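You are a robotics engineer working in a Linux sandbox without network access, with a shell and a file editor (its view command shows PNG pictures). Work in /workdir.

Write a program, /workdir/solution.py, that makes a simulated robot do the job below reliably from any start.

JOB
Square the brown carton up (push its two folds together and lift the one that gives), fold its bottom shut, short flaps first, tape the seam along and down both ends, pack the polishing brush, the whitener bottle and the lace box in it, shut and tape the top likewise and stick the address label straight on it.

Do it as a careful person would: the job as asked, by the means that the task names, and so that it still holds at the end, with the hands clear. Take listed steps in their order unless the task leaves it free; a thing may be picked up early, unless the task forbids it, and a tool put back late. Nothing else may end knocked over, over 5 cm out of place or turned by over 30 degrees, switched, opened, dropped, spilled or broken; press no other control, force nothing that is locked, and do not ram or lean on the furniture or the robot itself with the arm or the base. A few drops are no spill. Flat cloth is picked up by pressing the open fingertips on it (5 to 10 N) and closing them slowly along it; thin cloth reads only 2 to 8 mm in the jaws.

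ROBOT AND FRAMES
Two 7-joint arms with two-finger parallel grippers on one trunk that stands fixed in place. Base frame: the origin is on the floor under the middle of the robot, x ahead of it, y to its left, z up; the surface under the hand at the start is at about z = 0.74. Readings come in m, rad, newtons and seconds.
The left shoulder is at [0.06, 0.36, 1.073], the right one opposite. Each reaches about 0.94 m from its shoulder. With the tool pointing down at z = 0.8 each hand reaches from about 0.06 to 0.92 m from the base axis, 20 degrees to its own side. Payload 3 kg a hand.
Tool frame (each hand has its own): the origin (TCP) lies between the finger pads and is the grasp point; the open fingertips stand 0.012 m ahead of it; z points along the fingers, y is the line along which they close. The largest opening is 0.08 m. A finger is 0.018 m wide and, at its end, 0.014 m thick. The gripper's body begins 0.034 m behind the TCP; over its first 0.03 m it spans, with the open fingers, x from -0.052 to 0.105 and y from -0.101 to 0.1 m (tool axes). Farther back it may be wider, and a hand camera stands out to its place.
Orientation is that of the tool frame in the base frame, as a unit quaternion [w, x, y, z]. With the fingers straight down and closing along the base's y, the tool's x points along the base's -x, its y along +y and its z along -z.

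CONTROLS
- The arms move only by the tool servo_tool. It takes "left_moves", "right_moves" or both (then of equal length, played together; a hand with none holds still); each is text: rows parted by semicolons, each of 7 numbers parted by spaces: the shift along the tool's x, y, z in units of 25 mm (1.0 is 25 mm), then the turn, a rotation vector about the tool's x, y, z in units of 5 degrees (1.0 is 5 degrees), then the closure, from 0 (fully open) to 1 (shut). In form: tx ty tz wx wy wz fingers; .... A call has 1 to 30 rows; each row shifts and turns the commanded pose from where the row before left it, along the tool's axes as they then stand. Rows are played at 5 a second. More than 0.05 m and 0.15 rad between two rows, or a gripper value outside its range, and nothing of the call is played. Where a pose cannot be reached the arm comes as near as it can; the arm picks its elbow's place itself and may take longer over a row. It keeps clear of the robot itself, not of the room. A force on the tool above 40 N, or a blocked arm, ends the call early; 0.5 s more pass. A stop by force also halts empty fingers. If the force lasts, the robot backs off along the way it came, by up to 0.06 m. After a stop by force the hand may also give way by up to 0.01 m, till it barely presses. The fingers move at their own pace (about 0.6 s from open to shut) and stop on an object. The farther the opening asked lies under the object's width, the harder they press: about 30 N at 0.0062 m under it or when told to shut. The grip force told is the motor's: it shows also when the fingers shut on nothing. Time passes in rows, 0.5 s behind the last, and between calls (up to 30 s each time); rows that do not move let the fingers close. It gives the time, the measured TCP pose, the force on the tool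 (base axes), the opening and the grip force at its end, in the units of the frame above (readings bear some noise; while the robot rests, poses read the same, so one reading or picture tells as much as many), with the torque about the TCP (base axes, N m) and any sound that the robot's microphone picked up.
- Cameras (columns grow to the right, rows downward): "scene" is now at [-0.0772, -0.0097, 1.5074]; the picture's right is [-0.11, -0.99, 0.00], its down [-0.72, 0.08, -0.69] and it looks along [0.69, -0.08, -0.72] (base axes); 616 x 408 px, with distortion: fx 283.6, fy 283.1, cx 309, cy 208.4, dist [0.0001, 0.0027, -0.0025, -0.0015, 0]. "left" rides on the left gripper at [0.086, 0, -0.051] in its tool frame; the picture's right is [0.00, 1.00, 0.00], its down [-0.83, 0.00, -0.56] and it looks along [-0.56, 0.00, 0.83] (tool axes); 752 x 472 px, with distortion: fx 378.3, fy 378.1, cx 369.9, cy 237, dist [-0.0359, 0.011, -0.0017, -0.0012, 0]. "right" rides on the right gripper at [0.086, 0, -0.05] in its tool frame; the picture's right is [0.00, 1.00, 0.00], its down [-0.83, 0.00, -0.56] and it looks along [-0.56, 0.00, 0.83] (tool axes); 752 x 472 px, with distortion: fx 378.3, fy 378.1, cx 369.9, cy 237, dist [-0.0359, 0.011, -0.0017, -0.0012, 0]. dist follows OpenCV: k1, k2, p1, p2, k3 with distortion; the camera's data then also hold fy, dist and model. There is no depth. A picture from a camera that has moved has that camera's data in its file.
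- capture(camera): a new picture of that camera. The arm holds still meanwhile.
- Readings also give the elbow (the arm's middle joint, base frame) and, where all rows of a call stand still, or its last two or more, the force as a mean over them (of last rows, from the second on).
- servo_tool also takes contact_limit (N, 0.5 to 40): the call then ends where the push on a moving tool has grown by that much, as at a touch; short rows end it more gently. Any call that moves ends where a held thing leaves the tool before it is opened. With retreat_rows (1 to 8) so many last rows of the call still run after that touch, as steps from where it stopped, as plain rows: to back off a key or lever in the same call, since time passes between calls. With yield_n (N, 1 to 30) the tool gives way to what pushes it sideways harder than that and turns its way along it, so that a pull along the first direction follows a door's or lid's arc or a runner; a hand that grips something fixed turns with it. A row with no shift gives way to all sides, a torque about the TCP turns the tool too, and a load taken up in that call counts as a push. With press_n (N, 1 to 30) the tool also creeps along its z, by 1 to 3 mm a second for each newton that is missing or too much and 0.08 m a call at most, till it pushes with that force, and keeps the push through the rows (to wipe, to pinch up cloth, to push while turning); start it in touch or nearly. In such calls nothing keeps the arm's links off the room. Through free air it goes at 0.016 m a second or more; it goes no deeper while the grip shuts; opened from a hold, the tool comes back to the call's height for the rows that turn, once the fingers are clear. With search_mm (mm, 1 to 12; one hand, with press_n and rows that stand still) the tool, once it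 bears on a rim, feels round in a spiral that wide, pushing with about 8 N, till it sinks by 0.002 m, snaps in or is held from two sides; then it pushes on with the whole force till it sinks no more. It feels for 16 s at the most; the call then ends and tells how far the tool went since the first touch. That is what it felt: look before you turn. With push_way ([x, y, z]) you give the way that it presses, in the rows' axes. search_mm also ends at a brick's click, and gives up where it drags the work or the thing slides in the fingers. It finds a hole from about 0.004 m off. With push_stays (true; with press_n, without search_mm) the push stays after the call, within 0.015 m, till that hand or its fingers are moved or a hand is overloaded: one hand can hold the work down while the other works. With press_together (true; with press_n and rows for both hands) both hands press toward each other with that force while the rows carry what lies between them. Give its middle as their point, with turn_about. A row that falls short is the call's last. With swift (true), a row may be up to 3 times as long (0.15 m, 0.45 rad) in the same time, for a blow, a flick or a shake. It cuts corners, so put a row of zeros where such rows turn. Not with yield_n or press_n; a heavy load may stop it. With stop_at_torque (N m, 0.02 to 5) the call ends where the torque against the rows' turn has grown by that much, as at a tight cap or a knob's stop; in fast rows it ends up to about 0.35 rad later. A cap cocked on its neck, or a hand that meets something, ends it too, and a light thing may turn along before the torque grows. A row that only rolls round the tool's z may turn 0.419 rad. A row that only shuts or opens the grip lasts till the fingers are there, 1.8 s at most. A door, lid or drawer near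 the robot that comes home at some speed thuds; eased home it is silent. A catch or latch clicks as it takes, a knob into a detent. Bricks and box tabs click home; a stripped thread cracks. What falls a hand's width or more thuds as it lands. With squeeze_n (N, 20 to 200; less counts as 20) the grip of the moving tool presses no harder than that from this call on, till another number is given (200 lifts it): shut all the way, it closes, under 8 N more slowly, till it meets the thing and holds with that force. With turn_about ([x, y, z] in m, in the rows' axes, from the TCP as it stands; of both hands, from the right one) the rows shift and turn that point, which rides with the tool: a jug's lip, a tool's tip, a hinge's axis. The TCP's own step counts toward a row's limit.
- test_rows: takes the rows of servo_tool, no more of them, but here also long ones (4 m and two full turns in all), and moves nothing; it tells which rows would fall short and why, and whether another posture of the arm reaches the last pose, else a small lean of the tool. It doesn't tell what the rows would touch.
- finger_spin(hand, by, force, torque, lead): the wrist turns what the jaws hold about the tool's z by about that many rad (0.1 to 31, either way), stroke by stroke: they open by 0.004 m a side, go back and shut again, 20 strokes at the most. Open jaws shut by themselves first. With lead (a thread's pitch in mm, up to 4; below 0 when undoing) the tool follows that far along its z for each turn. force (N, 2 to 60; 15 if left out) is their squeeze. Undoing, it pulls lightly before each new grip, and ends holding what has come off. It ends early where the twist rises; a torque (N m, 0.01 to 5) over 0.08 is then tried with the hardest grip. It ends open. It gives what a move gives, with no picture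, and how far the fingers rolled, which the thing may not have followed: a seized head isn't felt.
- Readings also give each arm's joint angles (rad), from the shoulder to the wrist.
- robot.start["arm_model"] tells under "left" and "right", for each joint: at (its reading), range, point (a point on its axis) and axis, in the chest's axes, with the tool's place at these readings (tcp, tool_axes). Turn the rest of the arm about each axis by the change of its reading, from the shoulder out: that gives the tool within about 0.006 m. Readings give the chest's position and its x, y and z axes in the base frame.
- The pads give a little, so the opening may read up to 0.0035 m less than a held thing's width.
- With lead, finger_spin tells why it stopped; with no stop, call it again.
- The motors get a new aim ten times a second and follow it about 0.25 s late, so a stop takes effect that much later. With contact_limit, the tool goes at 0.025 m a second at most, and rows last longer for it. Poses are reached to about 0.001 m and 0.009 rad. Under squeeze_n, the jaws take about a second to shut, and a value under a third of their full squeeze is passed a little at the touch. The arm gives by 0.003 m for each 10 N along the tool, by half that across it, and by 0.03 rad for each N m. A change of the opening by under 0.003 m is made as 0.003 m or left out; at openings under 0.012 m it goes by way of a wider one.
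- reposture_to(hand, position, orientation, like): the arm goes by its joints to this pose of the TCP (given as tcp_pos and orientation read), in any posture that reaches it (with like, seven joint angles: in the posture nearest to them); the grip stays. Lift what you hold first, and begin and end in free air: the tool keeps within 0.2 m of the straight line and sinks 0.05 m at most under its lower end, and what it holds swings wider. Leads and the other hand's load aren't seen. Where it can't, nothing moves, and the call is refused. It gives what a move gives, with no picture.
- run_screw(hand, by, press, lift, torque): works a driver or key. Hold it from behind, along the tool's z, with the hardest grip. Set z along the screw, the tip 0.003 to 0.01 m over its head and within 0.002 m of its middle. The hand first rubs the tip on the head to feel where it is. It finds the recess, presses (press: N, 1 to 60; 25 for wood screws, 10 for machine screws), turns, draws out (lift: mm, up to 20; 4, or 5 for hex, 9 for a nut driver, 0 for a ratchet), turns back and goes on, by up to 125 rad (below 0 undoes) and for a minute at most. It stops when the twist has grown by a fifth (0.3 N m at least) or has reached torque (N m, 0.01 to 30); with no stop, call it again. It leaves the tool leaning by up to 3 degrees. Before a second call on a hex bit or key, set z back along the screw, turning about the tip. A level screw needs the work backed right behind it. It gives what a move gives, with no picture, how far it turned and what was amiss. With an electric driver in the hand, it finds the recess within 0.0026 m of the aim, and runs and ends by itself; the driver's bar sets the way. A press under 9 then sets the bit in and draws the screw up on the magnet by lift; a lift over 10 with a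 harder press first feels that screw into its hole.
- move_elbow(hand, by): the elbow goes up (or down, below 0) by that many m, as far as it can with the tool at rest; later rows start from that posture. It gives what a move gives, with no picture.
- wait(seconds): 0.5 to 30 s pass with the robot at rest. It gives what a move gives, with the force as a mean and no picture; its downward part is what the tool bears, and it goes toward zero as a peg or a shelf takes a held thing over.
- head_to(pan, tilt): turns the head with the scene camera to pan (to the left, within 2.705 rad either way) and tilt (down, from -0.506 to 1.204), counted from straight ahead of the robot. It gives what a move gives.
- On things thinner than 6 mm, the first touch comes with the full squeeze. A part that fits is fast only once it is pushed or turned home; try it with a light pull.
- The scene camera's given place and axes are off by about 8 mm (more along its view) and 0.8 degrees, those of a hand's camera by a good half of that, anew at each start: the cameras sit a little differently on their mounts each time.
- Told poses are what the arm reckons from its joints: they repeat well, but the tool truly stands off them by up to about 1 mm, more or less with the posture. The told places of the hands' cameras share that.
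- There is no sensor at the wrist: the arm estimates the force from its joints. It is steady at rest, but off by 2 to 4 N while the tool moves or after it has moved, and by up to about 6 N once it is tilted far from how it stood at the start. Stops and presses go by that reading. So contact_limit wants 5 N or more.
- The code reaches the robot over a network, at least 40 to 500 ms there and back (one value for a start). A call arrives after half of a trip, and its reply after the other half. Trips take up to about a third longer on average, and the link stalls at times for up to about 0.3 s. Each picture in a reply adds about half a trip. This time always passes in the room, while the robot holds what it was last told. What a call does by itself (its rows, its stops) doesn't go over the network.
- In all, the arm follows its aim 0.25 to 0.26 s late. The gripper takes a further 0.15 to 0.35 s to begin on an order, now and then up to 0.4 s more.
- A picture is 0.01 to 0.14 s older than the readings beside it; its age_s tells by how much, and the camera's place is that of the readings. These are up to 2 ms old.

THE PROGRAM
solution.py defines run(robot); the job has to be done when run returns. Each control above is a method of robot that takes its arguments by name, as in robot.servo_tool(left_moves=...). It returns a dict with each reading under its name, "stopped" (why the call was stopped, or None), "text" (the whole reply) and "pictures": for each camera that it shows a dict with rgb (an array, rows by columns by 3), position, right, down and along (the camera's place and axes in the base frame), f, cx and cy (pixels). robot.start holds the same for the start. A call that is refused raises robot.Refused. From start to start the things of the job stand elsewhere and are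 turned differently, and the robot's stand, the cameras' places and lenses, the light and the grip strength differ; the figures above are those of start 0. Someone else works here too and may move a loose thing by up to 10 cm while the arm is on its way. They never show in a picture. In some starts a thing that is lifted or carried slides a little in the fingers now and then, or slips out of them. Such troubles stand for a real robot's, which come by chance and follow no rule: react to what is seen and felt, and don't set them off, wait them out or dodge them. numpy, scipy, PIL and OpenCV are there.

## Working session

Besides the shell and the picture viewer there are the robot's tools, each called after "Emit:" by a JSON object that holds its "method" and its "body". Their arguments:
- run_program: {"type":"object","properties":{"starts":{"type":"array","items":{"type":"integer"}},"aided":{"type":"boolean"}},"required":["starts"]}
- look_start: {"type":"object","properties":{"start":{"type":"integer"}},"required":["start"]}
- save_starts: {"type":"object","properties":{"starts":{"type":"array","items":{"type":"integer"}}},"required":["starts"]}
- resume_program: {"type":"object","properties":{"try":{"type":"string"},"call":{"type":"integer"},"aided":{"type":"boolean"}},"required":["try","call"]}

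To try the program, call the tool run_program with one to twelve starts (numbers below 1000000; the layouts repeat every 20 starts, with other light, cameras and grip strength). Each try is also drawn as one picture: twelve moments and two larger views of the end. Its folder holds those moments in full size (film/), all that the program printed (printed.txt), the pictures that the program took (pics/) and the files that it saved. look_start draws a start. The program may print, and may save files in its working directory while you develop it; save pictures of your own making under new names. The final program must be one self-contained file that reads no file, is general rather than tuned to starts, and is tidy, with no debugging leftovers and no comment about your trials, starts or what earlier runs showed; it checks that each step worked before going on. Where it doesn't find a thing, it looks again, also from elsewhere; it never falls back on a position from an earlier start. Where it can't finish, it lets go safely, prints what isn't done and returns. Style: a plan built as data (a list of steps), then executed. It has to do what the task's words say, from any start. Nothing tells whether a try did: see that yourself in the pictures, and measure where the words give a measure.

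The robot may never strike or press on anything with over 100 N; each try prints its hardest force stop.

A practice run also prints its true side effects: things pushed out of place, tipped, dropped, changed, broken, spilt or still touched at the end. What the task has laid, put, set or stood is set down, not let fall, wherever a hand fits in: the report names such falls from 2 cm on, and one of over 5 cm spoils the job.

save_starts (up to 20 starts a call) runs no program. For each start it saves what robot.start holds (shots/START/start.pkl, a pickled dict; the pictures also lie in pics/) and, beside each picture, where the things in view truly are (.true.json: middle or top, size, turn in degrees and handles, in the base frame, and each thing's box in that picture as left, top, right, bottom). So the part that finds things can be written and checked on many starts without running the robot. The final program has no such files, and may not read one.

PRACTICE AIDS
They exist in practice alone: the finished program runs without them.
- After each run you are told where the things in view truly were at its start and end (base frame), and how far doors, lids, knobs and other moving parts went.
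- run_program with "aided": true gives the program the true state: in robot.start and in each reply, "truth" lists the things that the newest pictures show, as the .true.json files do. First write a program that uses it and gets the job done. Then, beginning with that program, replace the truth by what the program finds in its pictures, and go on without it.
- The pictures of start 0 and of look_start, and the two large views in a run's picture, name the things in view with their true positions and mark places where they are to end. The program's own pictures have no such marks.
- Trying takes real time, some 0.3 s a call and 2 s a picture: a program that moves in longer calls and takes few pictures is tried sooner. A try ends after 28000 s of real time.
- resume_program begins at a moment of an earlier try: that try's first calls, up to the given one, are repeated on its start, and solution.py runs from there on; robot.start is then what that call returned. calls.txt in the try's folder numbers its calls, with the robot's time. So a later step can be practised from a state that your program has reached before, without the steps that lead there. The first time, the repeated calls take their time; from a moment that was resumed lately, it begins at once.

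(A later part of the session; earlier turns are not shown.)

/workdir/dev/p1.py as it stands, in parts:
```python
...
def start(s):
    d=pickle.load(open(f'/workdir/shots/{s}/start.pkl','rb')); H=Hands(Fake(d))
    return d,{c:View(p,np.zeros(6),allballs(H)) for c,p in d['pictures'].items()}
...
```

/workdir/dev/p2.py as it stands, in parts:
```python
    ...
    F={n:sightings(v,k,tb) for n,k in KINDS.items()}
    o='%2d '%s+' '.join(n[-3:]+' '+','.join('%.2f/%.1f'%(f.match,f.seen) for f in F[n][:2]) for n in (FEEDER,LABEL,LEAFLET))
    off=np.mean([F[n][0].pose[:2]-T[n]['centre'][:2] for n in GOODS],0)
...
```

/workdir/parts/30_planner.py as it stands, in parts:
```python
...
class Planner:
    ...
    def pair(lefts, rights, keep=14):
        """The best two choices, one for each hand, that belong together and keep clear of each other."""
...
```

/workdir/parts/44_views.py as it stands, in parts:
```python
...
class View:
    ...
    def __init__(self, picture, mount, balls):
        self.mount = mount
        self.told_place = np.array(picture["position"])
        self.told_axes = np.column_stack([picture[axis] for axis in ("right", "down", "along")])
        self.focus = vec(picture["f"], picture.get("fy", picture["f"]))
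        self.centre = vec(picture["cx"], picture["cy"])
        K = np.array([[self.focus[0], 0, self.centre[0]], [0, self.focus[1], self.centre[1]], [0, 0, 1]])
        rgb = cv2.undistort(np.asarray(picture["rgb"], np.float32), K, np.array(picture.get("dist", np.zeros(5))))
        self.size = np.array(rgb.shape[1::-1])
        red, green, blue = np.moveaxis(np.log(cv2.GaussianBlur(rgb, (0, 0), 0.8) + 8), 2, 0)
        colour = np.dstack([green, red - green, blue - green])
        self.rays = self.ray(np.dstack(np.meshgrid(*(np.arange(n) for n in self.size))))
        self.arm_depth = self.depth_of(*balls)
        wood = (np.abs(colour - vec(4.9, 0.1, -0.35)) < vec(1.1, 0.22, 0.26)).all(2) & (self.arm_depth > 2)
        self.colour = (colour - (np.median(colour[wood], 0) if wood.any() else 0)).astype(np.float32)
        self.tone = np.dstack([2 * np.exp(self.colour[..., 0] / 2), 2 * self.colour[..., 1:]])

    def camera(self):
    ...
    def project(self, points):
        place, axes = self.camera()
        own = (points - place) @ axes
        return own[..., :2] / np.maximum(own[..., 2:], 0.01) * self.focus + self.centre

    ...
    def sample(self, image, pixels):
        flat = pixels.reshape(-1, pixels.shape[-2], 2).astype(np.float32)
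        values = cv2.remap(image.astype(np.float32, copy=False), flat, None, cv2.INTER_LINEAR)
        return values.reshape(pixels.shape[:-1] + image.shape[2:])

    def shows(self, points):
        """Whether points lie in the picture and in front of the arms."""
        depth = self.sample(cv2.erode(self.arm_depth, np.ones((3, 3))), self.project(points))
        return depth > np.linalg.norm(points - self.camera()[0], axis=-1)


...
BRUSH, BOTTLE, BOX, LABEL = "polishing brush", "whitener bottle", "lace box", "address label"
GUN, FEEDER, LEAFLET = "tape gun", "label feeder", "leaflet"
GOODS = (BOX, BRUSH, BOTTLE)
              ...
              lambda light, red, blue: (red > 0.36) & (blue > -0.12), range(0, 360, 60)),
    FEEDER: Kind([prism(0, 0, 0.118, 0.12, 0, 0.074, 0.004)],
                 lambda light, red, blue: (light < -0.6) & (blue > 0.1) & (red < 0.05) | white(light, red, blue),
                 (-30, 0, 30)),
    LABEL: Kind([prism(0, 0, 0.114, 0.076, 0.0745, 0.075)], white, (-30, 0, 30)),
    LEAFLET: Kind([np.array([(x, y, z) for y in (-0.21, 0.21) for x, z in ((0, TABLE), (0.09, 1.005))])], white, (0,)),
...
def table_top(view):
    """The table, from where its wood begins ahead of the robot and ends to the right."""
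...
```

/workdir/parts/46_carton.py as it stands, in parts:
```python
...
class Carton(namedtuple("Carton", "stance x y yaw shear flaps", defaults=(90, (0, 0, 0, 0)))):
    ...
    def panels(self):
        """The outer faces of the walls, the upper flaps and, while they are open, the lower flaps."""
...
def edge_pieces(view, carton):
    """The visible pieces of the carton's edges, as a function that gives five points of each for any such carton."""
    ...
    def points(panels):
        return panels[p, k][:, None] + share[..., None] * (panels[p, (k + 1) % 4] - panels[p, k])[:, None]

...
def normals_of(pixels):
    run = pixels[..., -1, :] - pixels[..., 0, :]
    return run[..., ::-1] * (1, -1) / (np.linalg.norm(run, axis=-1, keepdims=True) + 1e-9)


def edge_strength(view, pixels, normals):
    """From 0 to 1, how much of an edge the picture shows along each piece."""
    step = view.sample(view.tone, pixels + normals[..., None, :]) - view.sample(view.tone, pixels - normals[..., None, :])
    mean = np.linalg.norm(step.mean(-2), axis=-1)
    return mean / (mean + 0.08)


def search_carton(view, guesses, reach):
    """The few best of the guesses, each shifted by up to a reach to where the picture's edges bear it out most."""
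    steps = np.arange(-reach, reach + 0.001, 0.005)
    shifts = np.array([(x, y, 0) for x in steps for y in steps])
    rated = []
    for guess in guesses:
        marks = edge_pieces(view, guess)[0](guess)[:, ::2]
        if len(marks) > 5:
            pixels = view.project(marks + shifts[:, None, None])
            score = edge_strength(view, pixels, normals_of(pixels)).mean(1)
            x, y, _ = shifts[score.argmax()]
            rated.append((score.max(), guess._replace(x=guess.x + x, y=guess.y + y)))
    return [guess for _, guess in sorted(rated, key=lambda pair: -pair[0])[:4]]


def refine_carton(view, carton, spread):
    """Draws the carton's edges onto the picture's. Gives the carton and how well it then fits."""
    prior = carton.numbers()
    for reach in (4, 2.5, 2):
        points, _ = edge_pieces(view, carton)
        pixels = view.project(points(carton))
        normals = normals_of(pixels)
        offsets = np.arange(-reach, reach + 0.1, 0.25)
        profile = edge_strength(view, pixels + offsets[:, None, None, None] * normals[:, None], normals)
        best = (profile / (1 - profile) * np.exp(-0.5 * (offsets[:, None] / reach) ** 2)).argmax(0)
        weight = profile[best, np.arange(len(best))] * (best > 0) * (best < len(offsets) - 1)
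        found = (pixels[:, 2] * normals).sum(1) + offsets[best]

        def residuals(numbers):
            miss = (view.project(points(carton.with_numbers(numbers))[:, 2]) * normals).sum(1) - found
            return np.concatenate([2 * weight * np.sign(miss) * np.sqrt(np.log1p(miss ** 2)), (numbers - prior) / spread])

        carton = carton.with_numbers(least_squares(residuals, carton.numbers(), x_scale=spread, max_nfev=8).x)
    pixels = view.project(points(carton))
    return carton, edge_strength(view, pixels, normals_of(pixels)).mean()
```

View /workdir/my/m.png

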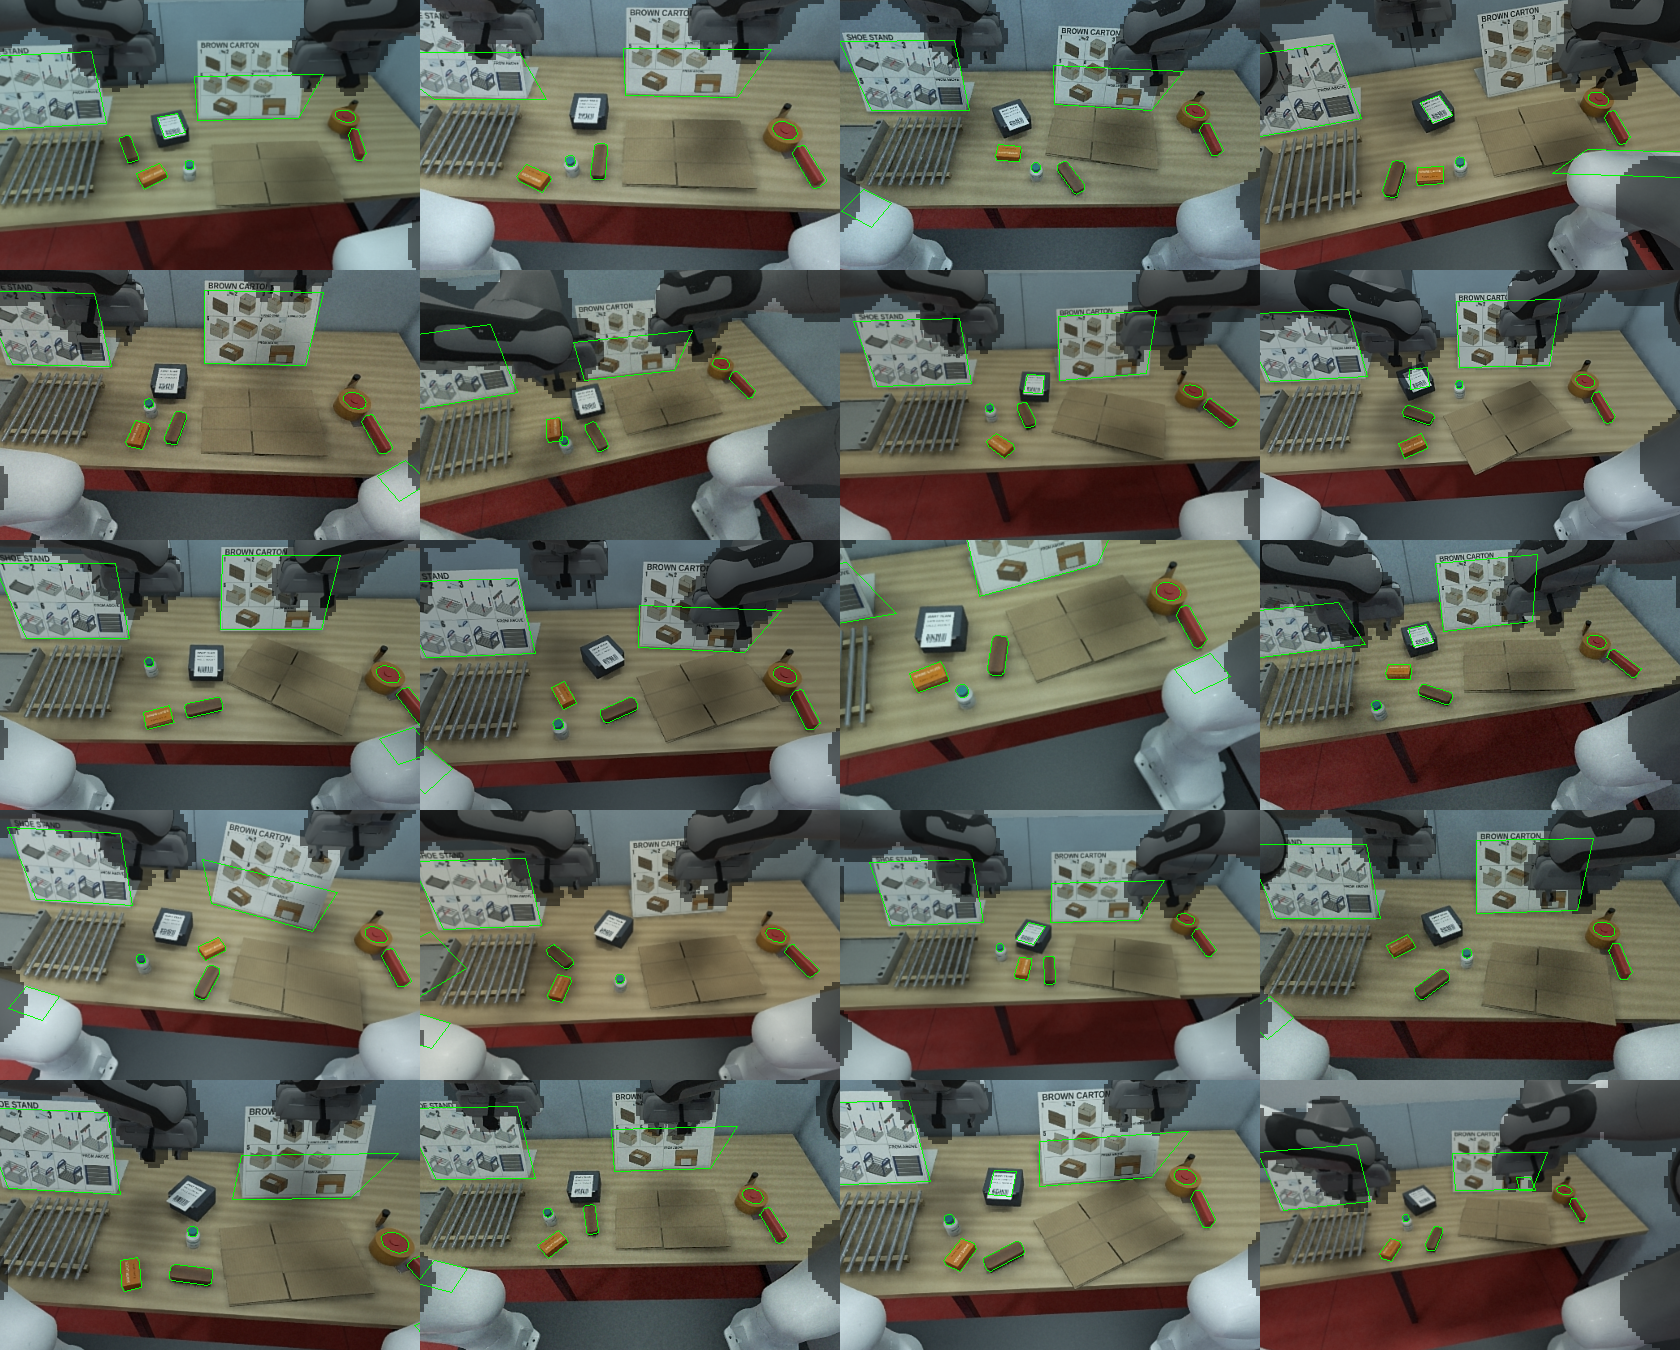

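```bash
cd /workdir && sed -i 's/flat = pixels.reshape(-1, pixels.shape\[-2\], 2)/flat = pixels.reshape(len(pixels), -1, 2)/' parts/44_views.py && python3 dev/p2.py
```

```text
 0 der 0.69/1.1,0.12/1.0 bel 0.92/1.1,0.18/1.1 let 0.66/0.8,0.93/0.5 | 0.61 0.61 0.60 0.59 err -20 +238 +1.1 1.3s
 1 der 0.65/1.1,0.09/1.0 bel 0.89/1.1,0.18/1.1 let 0.91/0.5,0.90/0.4 | 0.54 0.52 0.54 0.52 err -65  +6 +0.8 1.7s
 2 der 0.65/1.1,0.64/1.0 bel 0.95/1.1,0.17/1.1 let 0.92/0.5,0.50/0.9 | 0.60 0.58 0.58 0.58 err  +1  +1 +0.7 1.4s
 3 der 0.78/1.0,0.70/0.7 bel 0.95/1.1,0.83/0.4 let 0.79/0.7,0.91/0.3 | 0.53 0.53 0.53 0.50 1.5s
 4 der 0.67/1.1,0.10/1.1 bel 0.93/1.1,0.80/0.1 let 0.77/0.7,0.98/0.4 | 0.56 0.56 0.56 0.49 err -76  +1 -0.8 1.4s
 5 der 0.59/1.0,0.09/1.0 bel 0.95/1.1,0.17/1.1 let 0.62/0.9,0.96/0.4 | 0.64 0.64 0.64 0.64 err -106 +240 -1.6 1.2s
 6 der 0.68/1.1,0.20/1.0 bel 0.82/1.1,0.22/1.1 let 0.84/0.6,0.62/0.9 | 0.52 0.52 0.54 0.56 err  -2  -1 +0.5 1.3s
 7 der 0.77/0.8,0.10/1.1 bel 0.95/1.0,0.19/1.1 let 0.91/0.4,0.74/0.5 | 0.62 0.62 0.62 0.49 1.3s
 8 der 0.59/1.1,0.11/1.0 bel 0.98/1.1,0.16/1.1 let 0.94/0.5,0.69/0.5 | 0.56 0.56 0.56 0.58 err  -1  -1 -0.0 1.4s
 9 der 0.73/1.1,0.79/0.7 bel 0.95/1.1,0.39/1.1 let 0.92/0.5,0.55/0.5 | 0.51 0.50 0.58 0.50 1.5s
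10 der 0.79/1.0,0.64/0.2 bel 0.97/1.1,0.47/0.6 let 0.91/0.4,0.93/0.4 | 0.57 0.52 0.52 0.52 1.8s
11 der 0.62/1.1,0.54/1.0 bel 0.94/1.1,0.16/1.0 let 0.87/0.5,0.61/0.9 | 0.55 0.58 0.57 0.55 err -90 +296 +6.9 1.3s
12 der 0.69/1.1,0.10/1.0 bel 0.96/1.1,0.19/1.1 let 0.97/0.5,0.92/0.5 | 0.55 0.47 0.49 0.50 err  -4  +0 -0.5 1.4s
13 der 0.64/1.1,0.11/1.0 bel 0.90/1.1,0.18/1.1 let 0.92/0.5,0.75/0.6 | 0.57 0.56 0.55 0.55 err  -1  -3 +0.3 1.3s
14 der 0.66/1.1,0.39/1.1 bel 0.90/1.1,0.20/1.1 let 0.59/0.9,0.91/0.4 | 0.61 0.63 0.63 0.57 err -44 +280 +14.0 1.2s
15 der 0.76/0.7,0.64/1.1 bel 0.95/1.1,0.35/1.1 let 0.93/0.5,0.88/0.3 | 0.62 0.63 0.54 0.56 1.4s
16 der 0.84/0.7,0.67/1.0 bel 0.95/1.1,0.33/1.1 let 0.94/0.5,0.93/0.5 | 0.54 0.52 0.50 0.54 1.6s
17 der 0.61/1.1,0.07/1.0 bel 0.92/1.1,0.51/0.2 let 0.95/0.5,0.94/0.4 | 0.55 0.55 0.55 0.55 err -69  +9 -0.3 1.2s
18 der 0.65/1.1,0.09/1.0 bel 0.97/1.1,0.17/1.1 let 0.90/0.5,0.89/0.5 | 0.59 0.58 0.51 0.51 1.4s
19 der 0.66/1.1,0.64/1.0 bel 0.87/1.1,0.65/0.5 let 0.60/0.7,0.86/0.3 | 0.61 0.61 0.61 0.61 err -74 +271 +16.9 1.1s
```

```bash
cd /workdir && cat > dev/p3.py <<'E'
exec(open('/workdir/dev/p1.py').read().split("if __name__")[0])
ims=[]
for s in range(20):
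    d,V=start(s); v=V['scene']; tb=table_top(v); e=tb.centre[0]-0.34
    xs,ys=np.arange(e+0.48,e-0.06,-0.003),np.arange(0.2,-0.55,-0.003)
    g=np.stack(np.broadcast_arrays(xs[:,None],ys,0.748),-1)
    l,r,b=np.moveaxis(v.sample(v.colour,v.project(g)),2,0)
    a=cv2.GaussianBlur(r-0.5*b,(0,0),1.5)*1300+100
    k=cv2.morphologyEx(np.ascontiguousarray(l),cv2.MORPH_BLACKHAT,np.ones((1,7)))*500
    ims.append(np.clip(np.dstack([a+k,a-k,a-k]),0,255).astype(np.uint8)[:180])
cv2.imwrite('/workdir/my/m.png',np.vstack([np.hstack(ims[i*5:i*5+5]) for i in range(4)])[...,::-1])
E
python3 dev/p3.py
```

```text
(no output)
```

View /workdir/my/m.png

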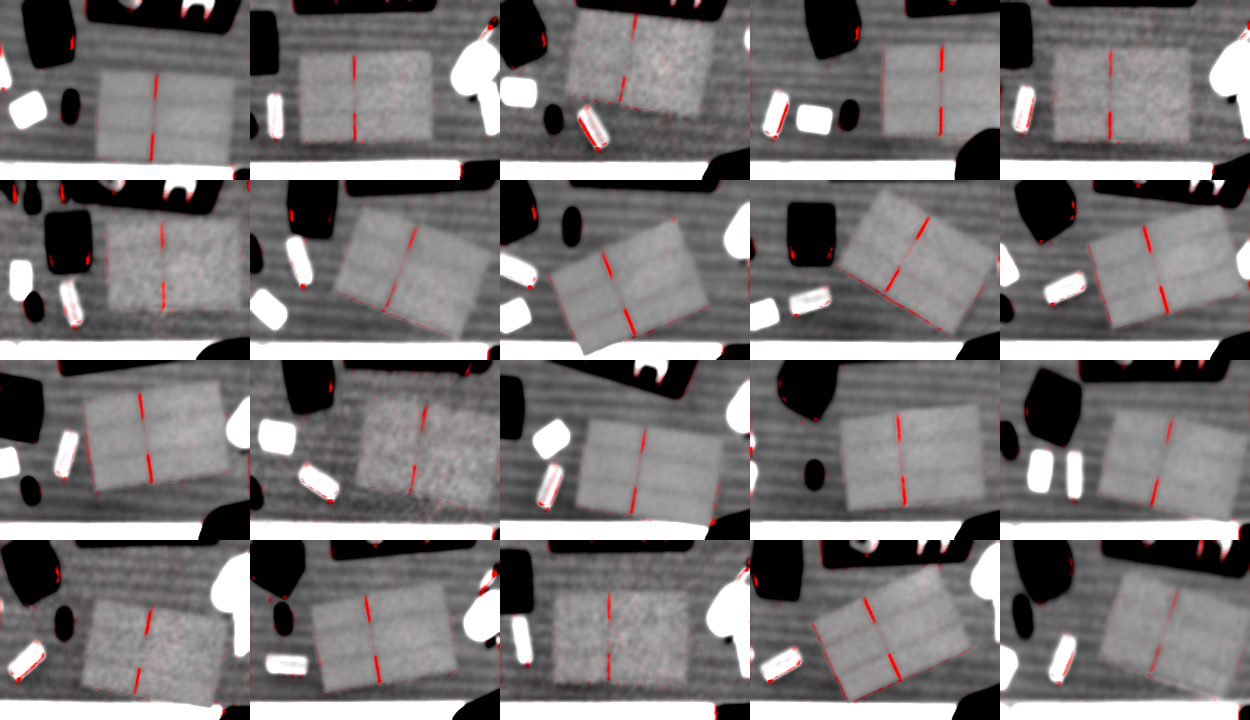

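```bash
cd /workdir && python3 - <<'E'
p='parts/44_views.py'; s=open(p).read()
s=s.replace("""        self.tone = np.dstack([2 * np.exp(self.colour[..., 0] / 2), 2 * self.colour[..., 1:]])
""","""        redness = self.colour[..., 1] - 0.5 * self.colour[..., 2]
        self.tone = np.dstack([2 * np.exp(self.colour[..., 0] / 2), 2.5 * redness])
        self.card = np.interp(cv2.GaussianBlur(redness, (0, 0), 1.2), (-0.08, 0, 0.04, 0.1, 0.16), (-1, 0, 1, 1, -1))
""")
a=s.index('    FEEDER: Kind'); b=s.index('    LABEL: Kind')
s=s[:a]+s[b:]
s=s.replace('GUN, FEEDER, LEAFLET = "tape gun", "label feeder", "leaflet"','GUN, LEAFLET = "tape gun", "leaflet"')
open(p,'w').write(s)
p='parts/46_carton.py'; s=open(p).read()
a=s.index('def search_carton'); b=s.index('def refine_carton')
s=s[:a]+'''def carton_scores(view, carton, shifts):
    """How well the picture's edges and colours bear out the carton, for each of some shifts."""
    marks = edge_pieces(view, carton)[0](carton)[:, ::2]
    shares = np.array([((1 - a) * (1 - b), a * (1 - b), a * b, (1 - a) * b) for a in (0.08, 0.5, 0.92) for b in (0.15, 0.85)])
    faces = (shares @ carton.panels()).reshape(-1, 3)
    faces = faces[view.shows(faces)]
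    if min(len(marks), len(faces)) < 8:
        return np.zeros(len(shifts))
    pixels = view.project(marks + shifts[:, None, None])
    return (edge_strength(view, pixels, normals_of(pixels)).mean(1)
            + 0.6 * view.sample(view.card, view.project(faces + shifts[:, None])).mean(1)) / 1.6


def search_carton(view, guesses, reach):
    """The few best of the guesses, each shifted by up to a reach to where it fits the picture best."""
    steps = np.arange(-reach, reach + 0.001, 0.005)
    shifts = np.array([(x, y, 0) for x in steps for y in steps])
    rated = []
    for guess in guesses:
        scores = carton_scores(view, guess, shifts)
        x, y, _ = shifts[scores.argmax()]
        rated.append((scores.max(), guess._replace(x=guess.x + x, y=guess.y + y)))
    return [guess for _, guess in sorted(rated, key=lambda pair: -pair[0])[:4]]


'''+s[b:]
s=s.replace('''    pixels = view.project(points(carton))
    return carton, edge_strength(view, pixels, normals_of(pixels)).mean()''','''    return carton, carton_scores(view, carton, np.zeros((1, 3)))[0]''')
open(p,'w').write(s)
p='dev/p2.py'; s=open(p).read()
s=s.replace("(FEEDER,LABEL,LEAFLET)","()").replace("0.13)","0.16)")
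open(p,'w').write(s)
E
python3 dev/p2.py
```

```text
 0  | 0.68 0.68 0.68 0.67 err -24  +4 +1.4 2.3s
 1  | 0.67 0.67 0.64 0.66 err  +7  +9 +1.7 2.5s
 2  | 0.70 0.70 0.70 0.66 err  +1  +1 +1.0 2.2s
 3  | 0.54 0.53 0.54 0.47 2.2s
 4  | 0.67 0.68 0.67 0.62 err  -4  -1 +0.3 2.2s
 5  | 0.63 0.64 0.64 0.63 err  +1  +8 +1.5 2.0s
 6  | 0.67 0.67 0.66 0.67 err  -2  -2 +0.6 1.9s
 7  | 0.71 0.71 0.71 0.63 2.0s
 8  | 0.70 0.69 0.70 0.66 err  -1  -1 -0.0 2.5s
 9  | 0.70 0.70 0.69 0.69 2.5s
10  | 0.70 0.70 0.70 0.66 3.0s
11  | 0.67 0.66 0.67 0.65 err  -3  -1 +0.1 2.3s
12  | 0.68 0.63 0.64 0.63 err  -4  +0 -0.4 2.4s
13  | 0.70 0.70 0.69 0.62 err  -1  -3 +0.3 2.1s
14  | 0.69 0.69 0.69 0.60 err  +5  +3 +0.5 2.0s
15  | 0.71 0.71 0.63 0.64 2.4s
16  | 0.65 0.65 0.61 0.58 2.6s
17  | 0.67 0.67 0.66 0.64 err  +4  +8 +0.7 2.2s
18  | 0.70 0.70 0.65 0.66 2.4s
19  | 0.64 0.63 0.64 0.63 err  +2  +2 +1.1 2.0s
```

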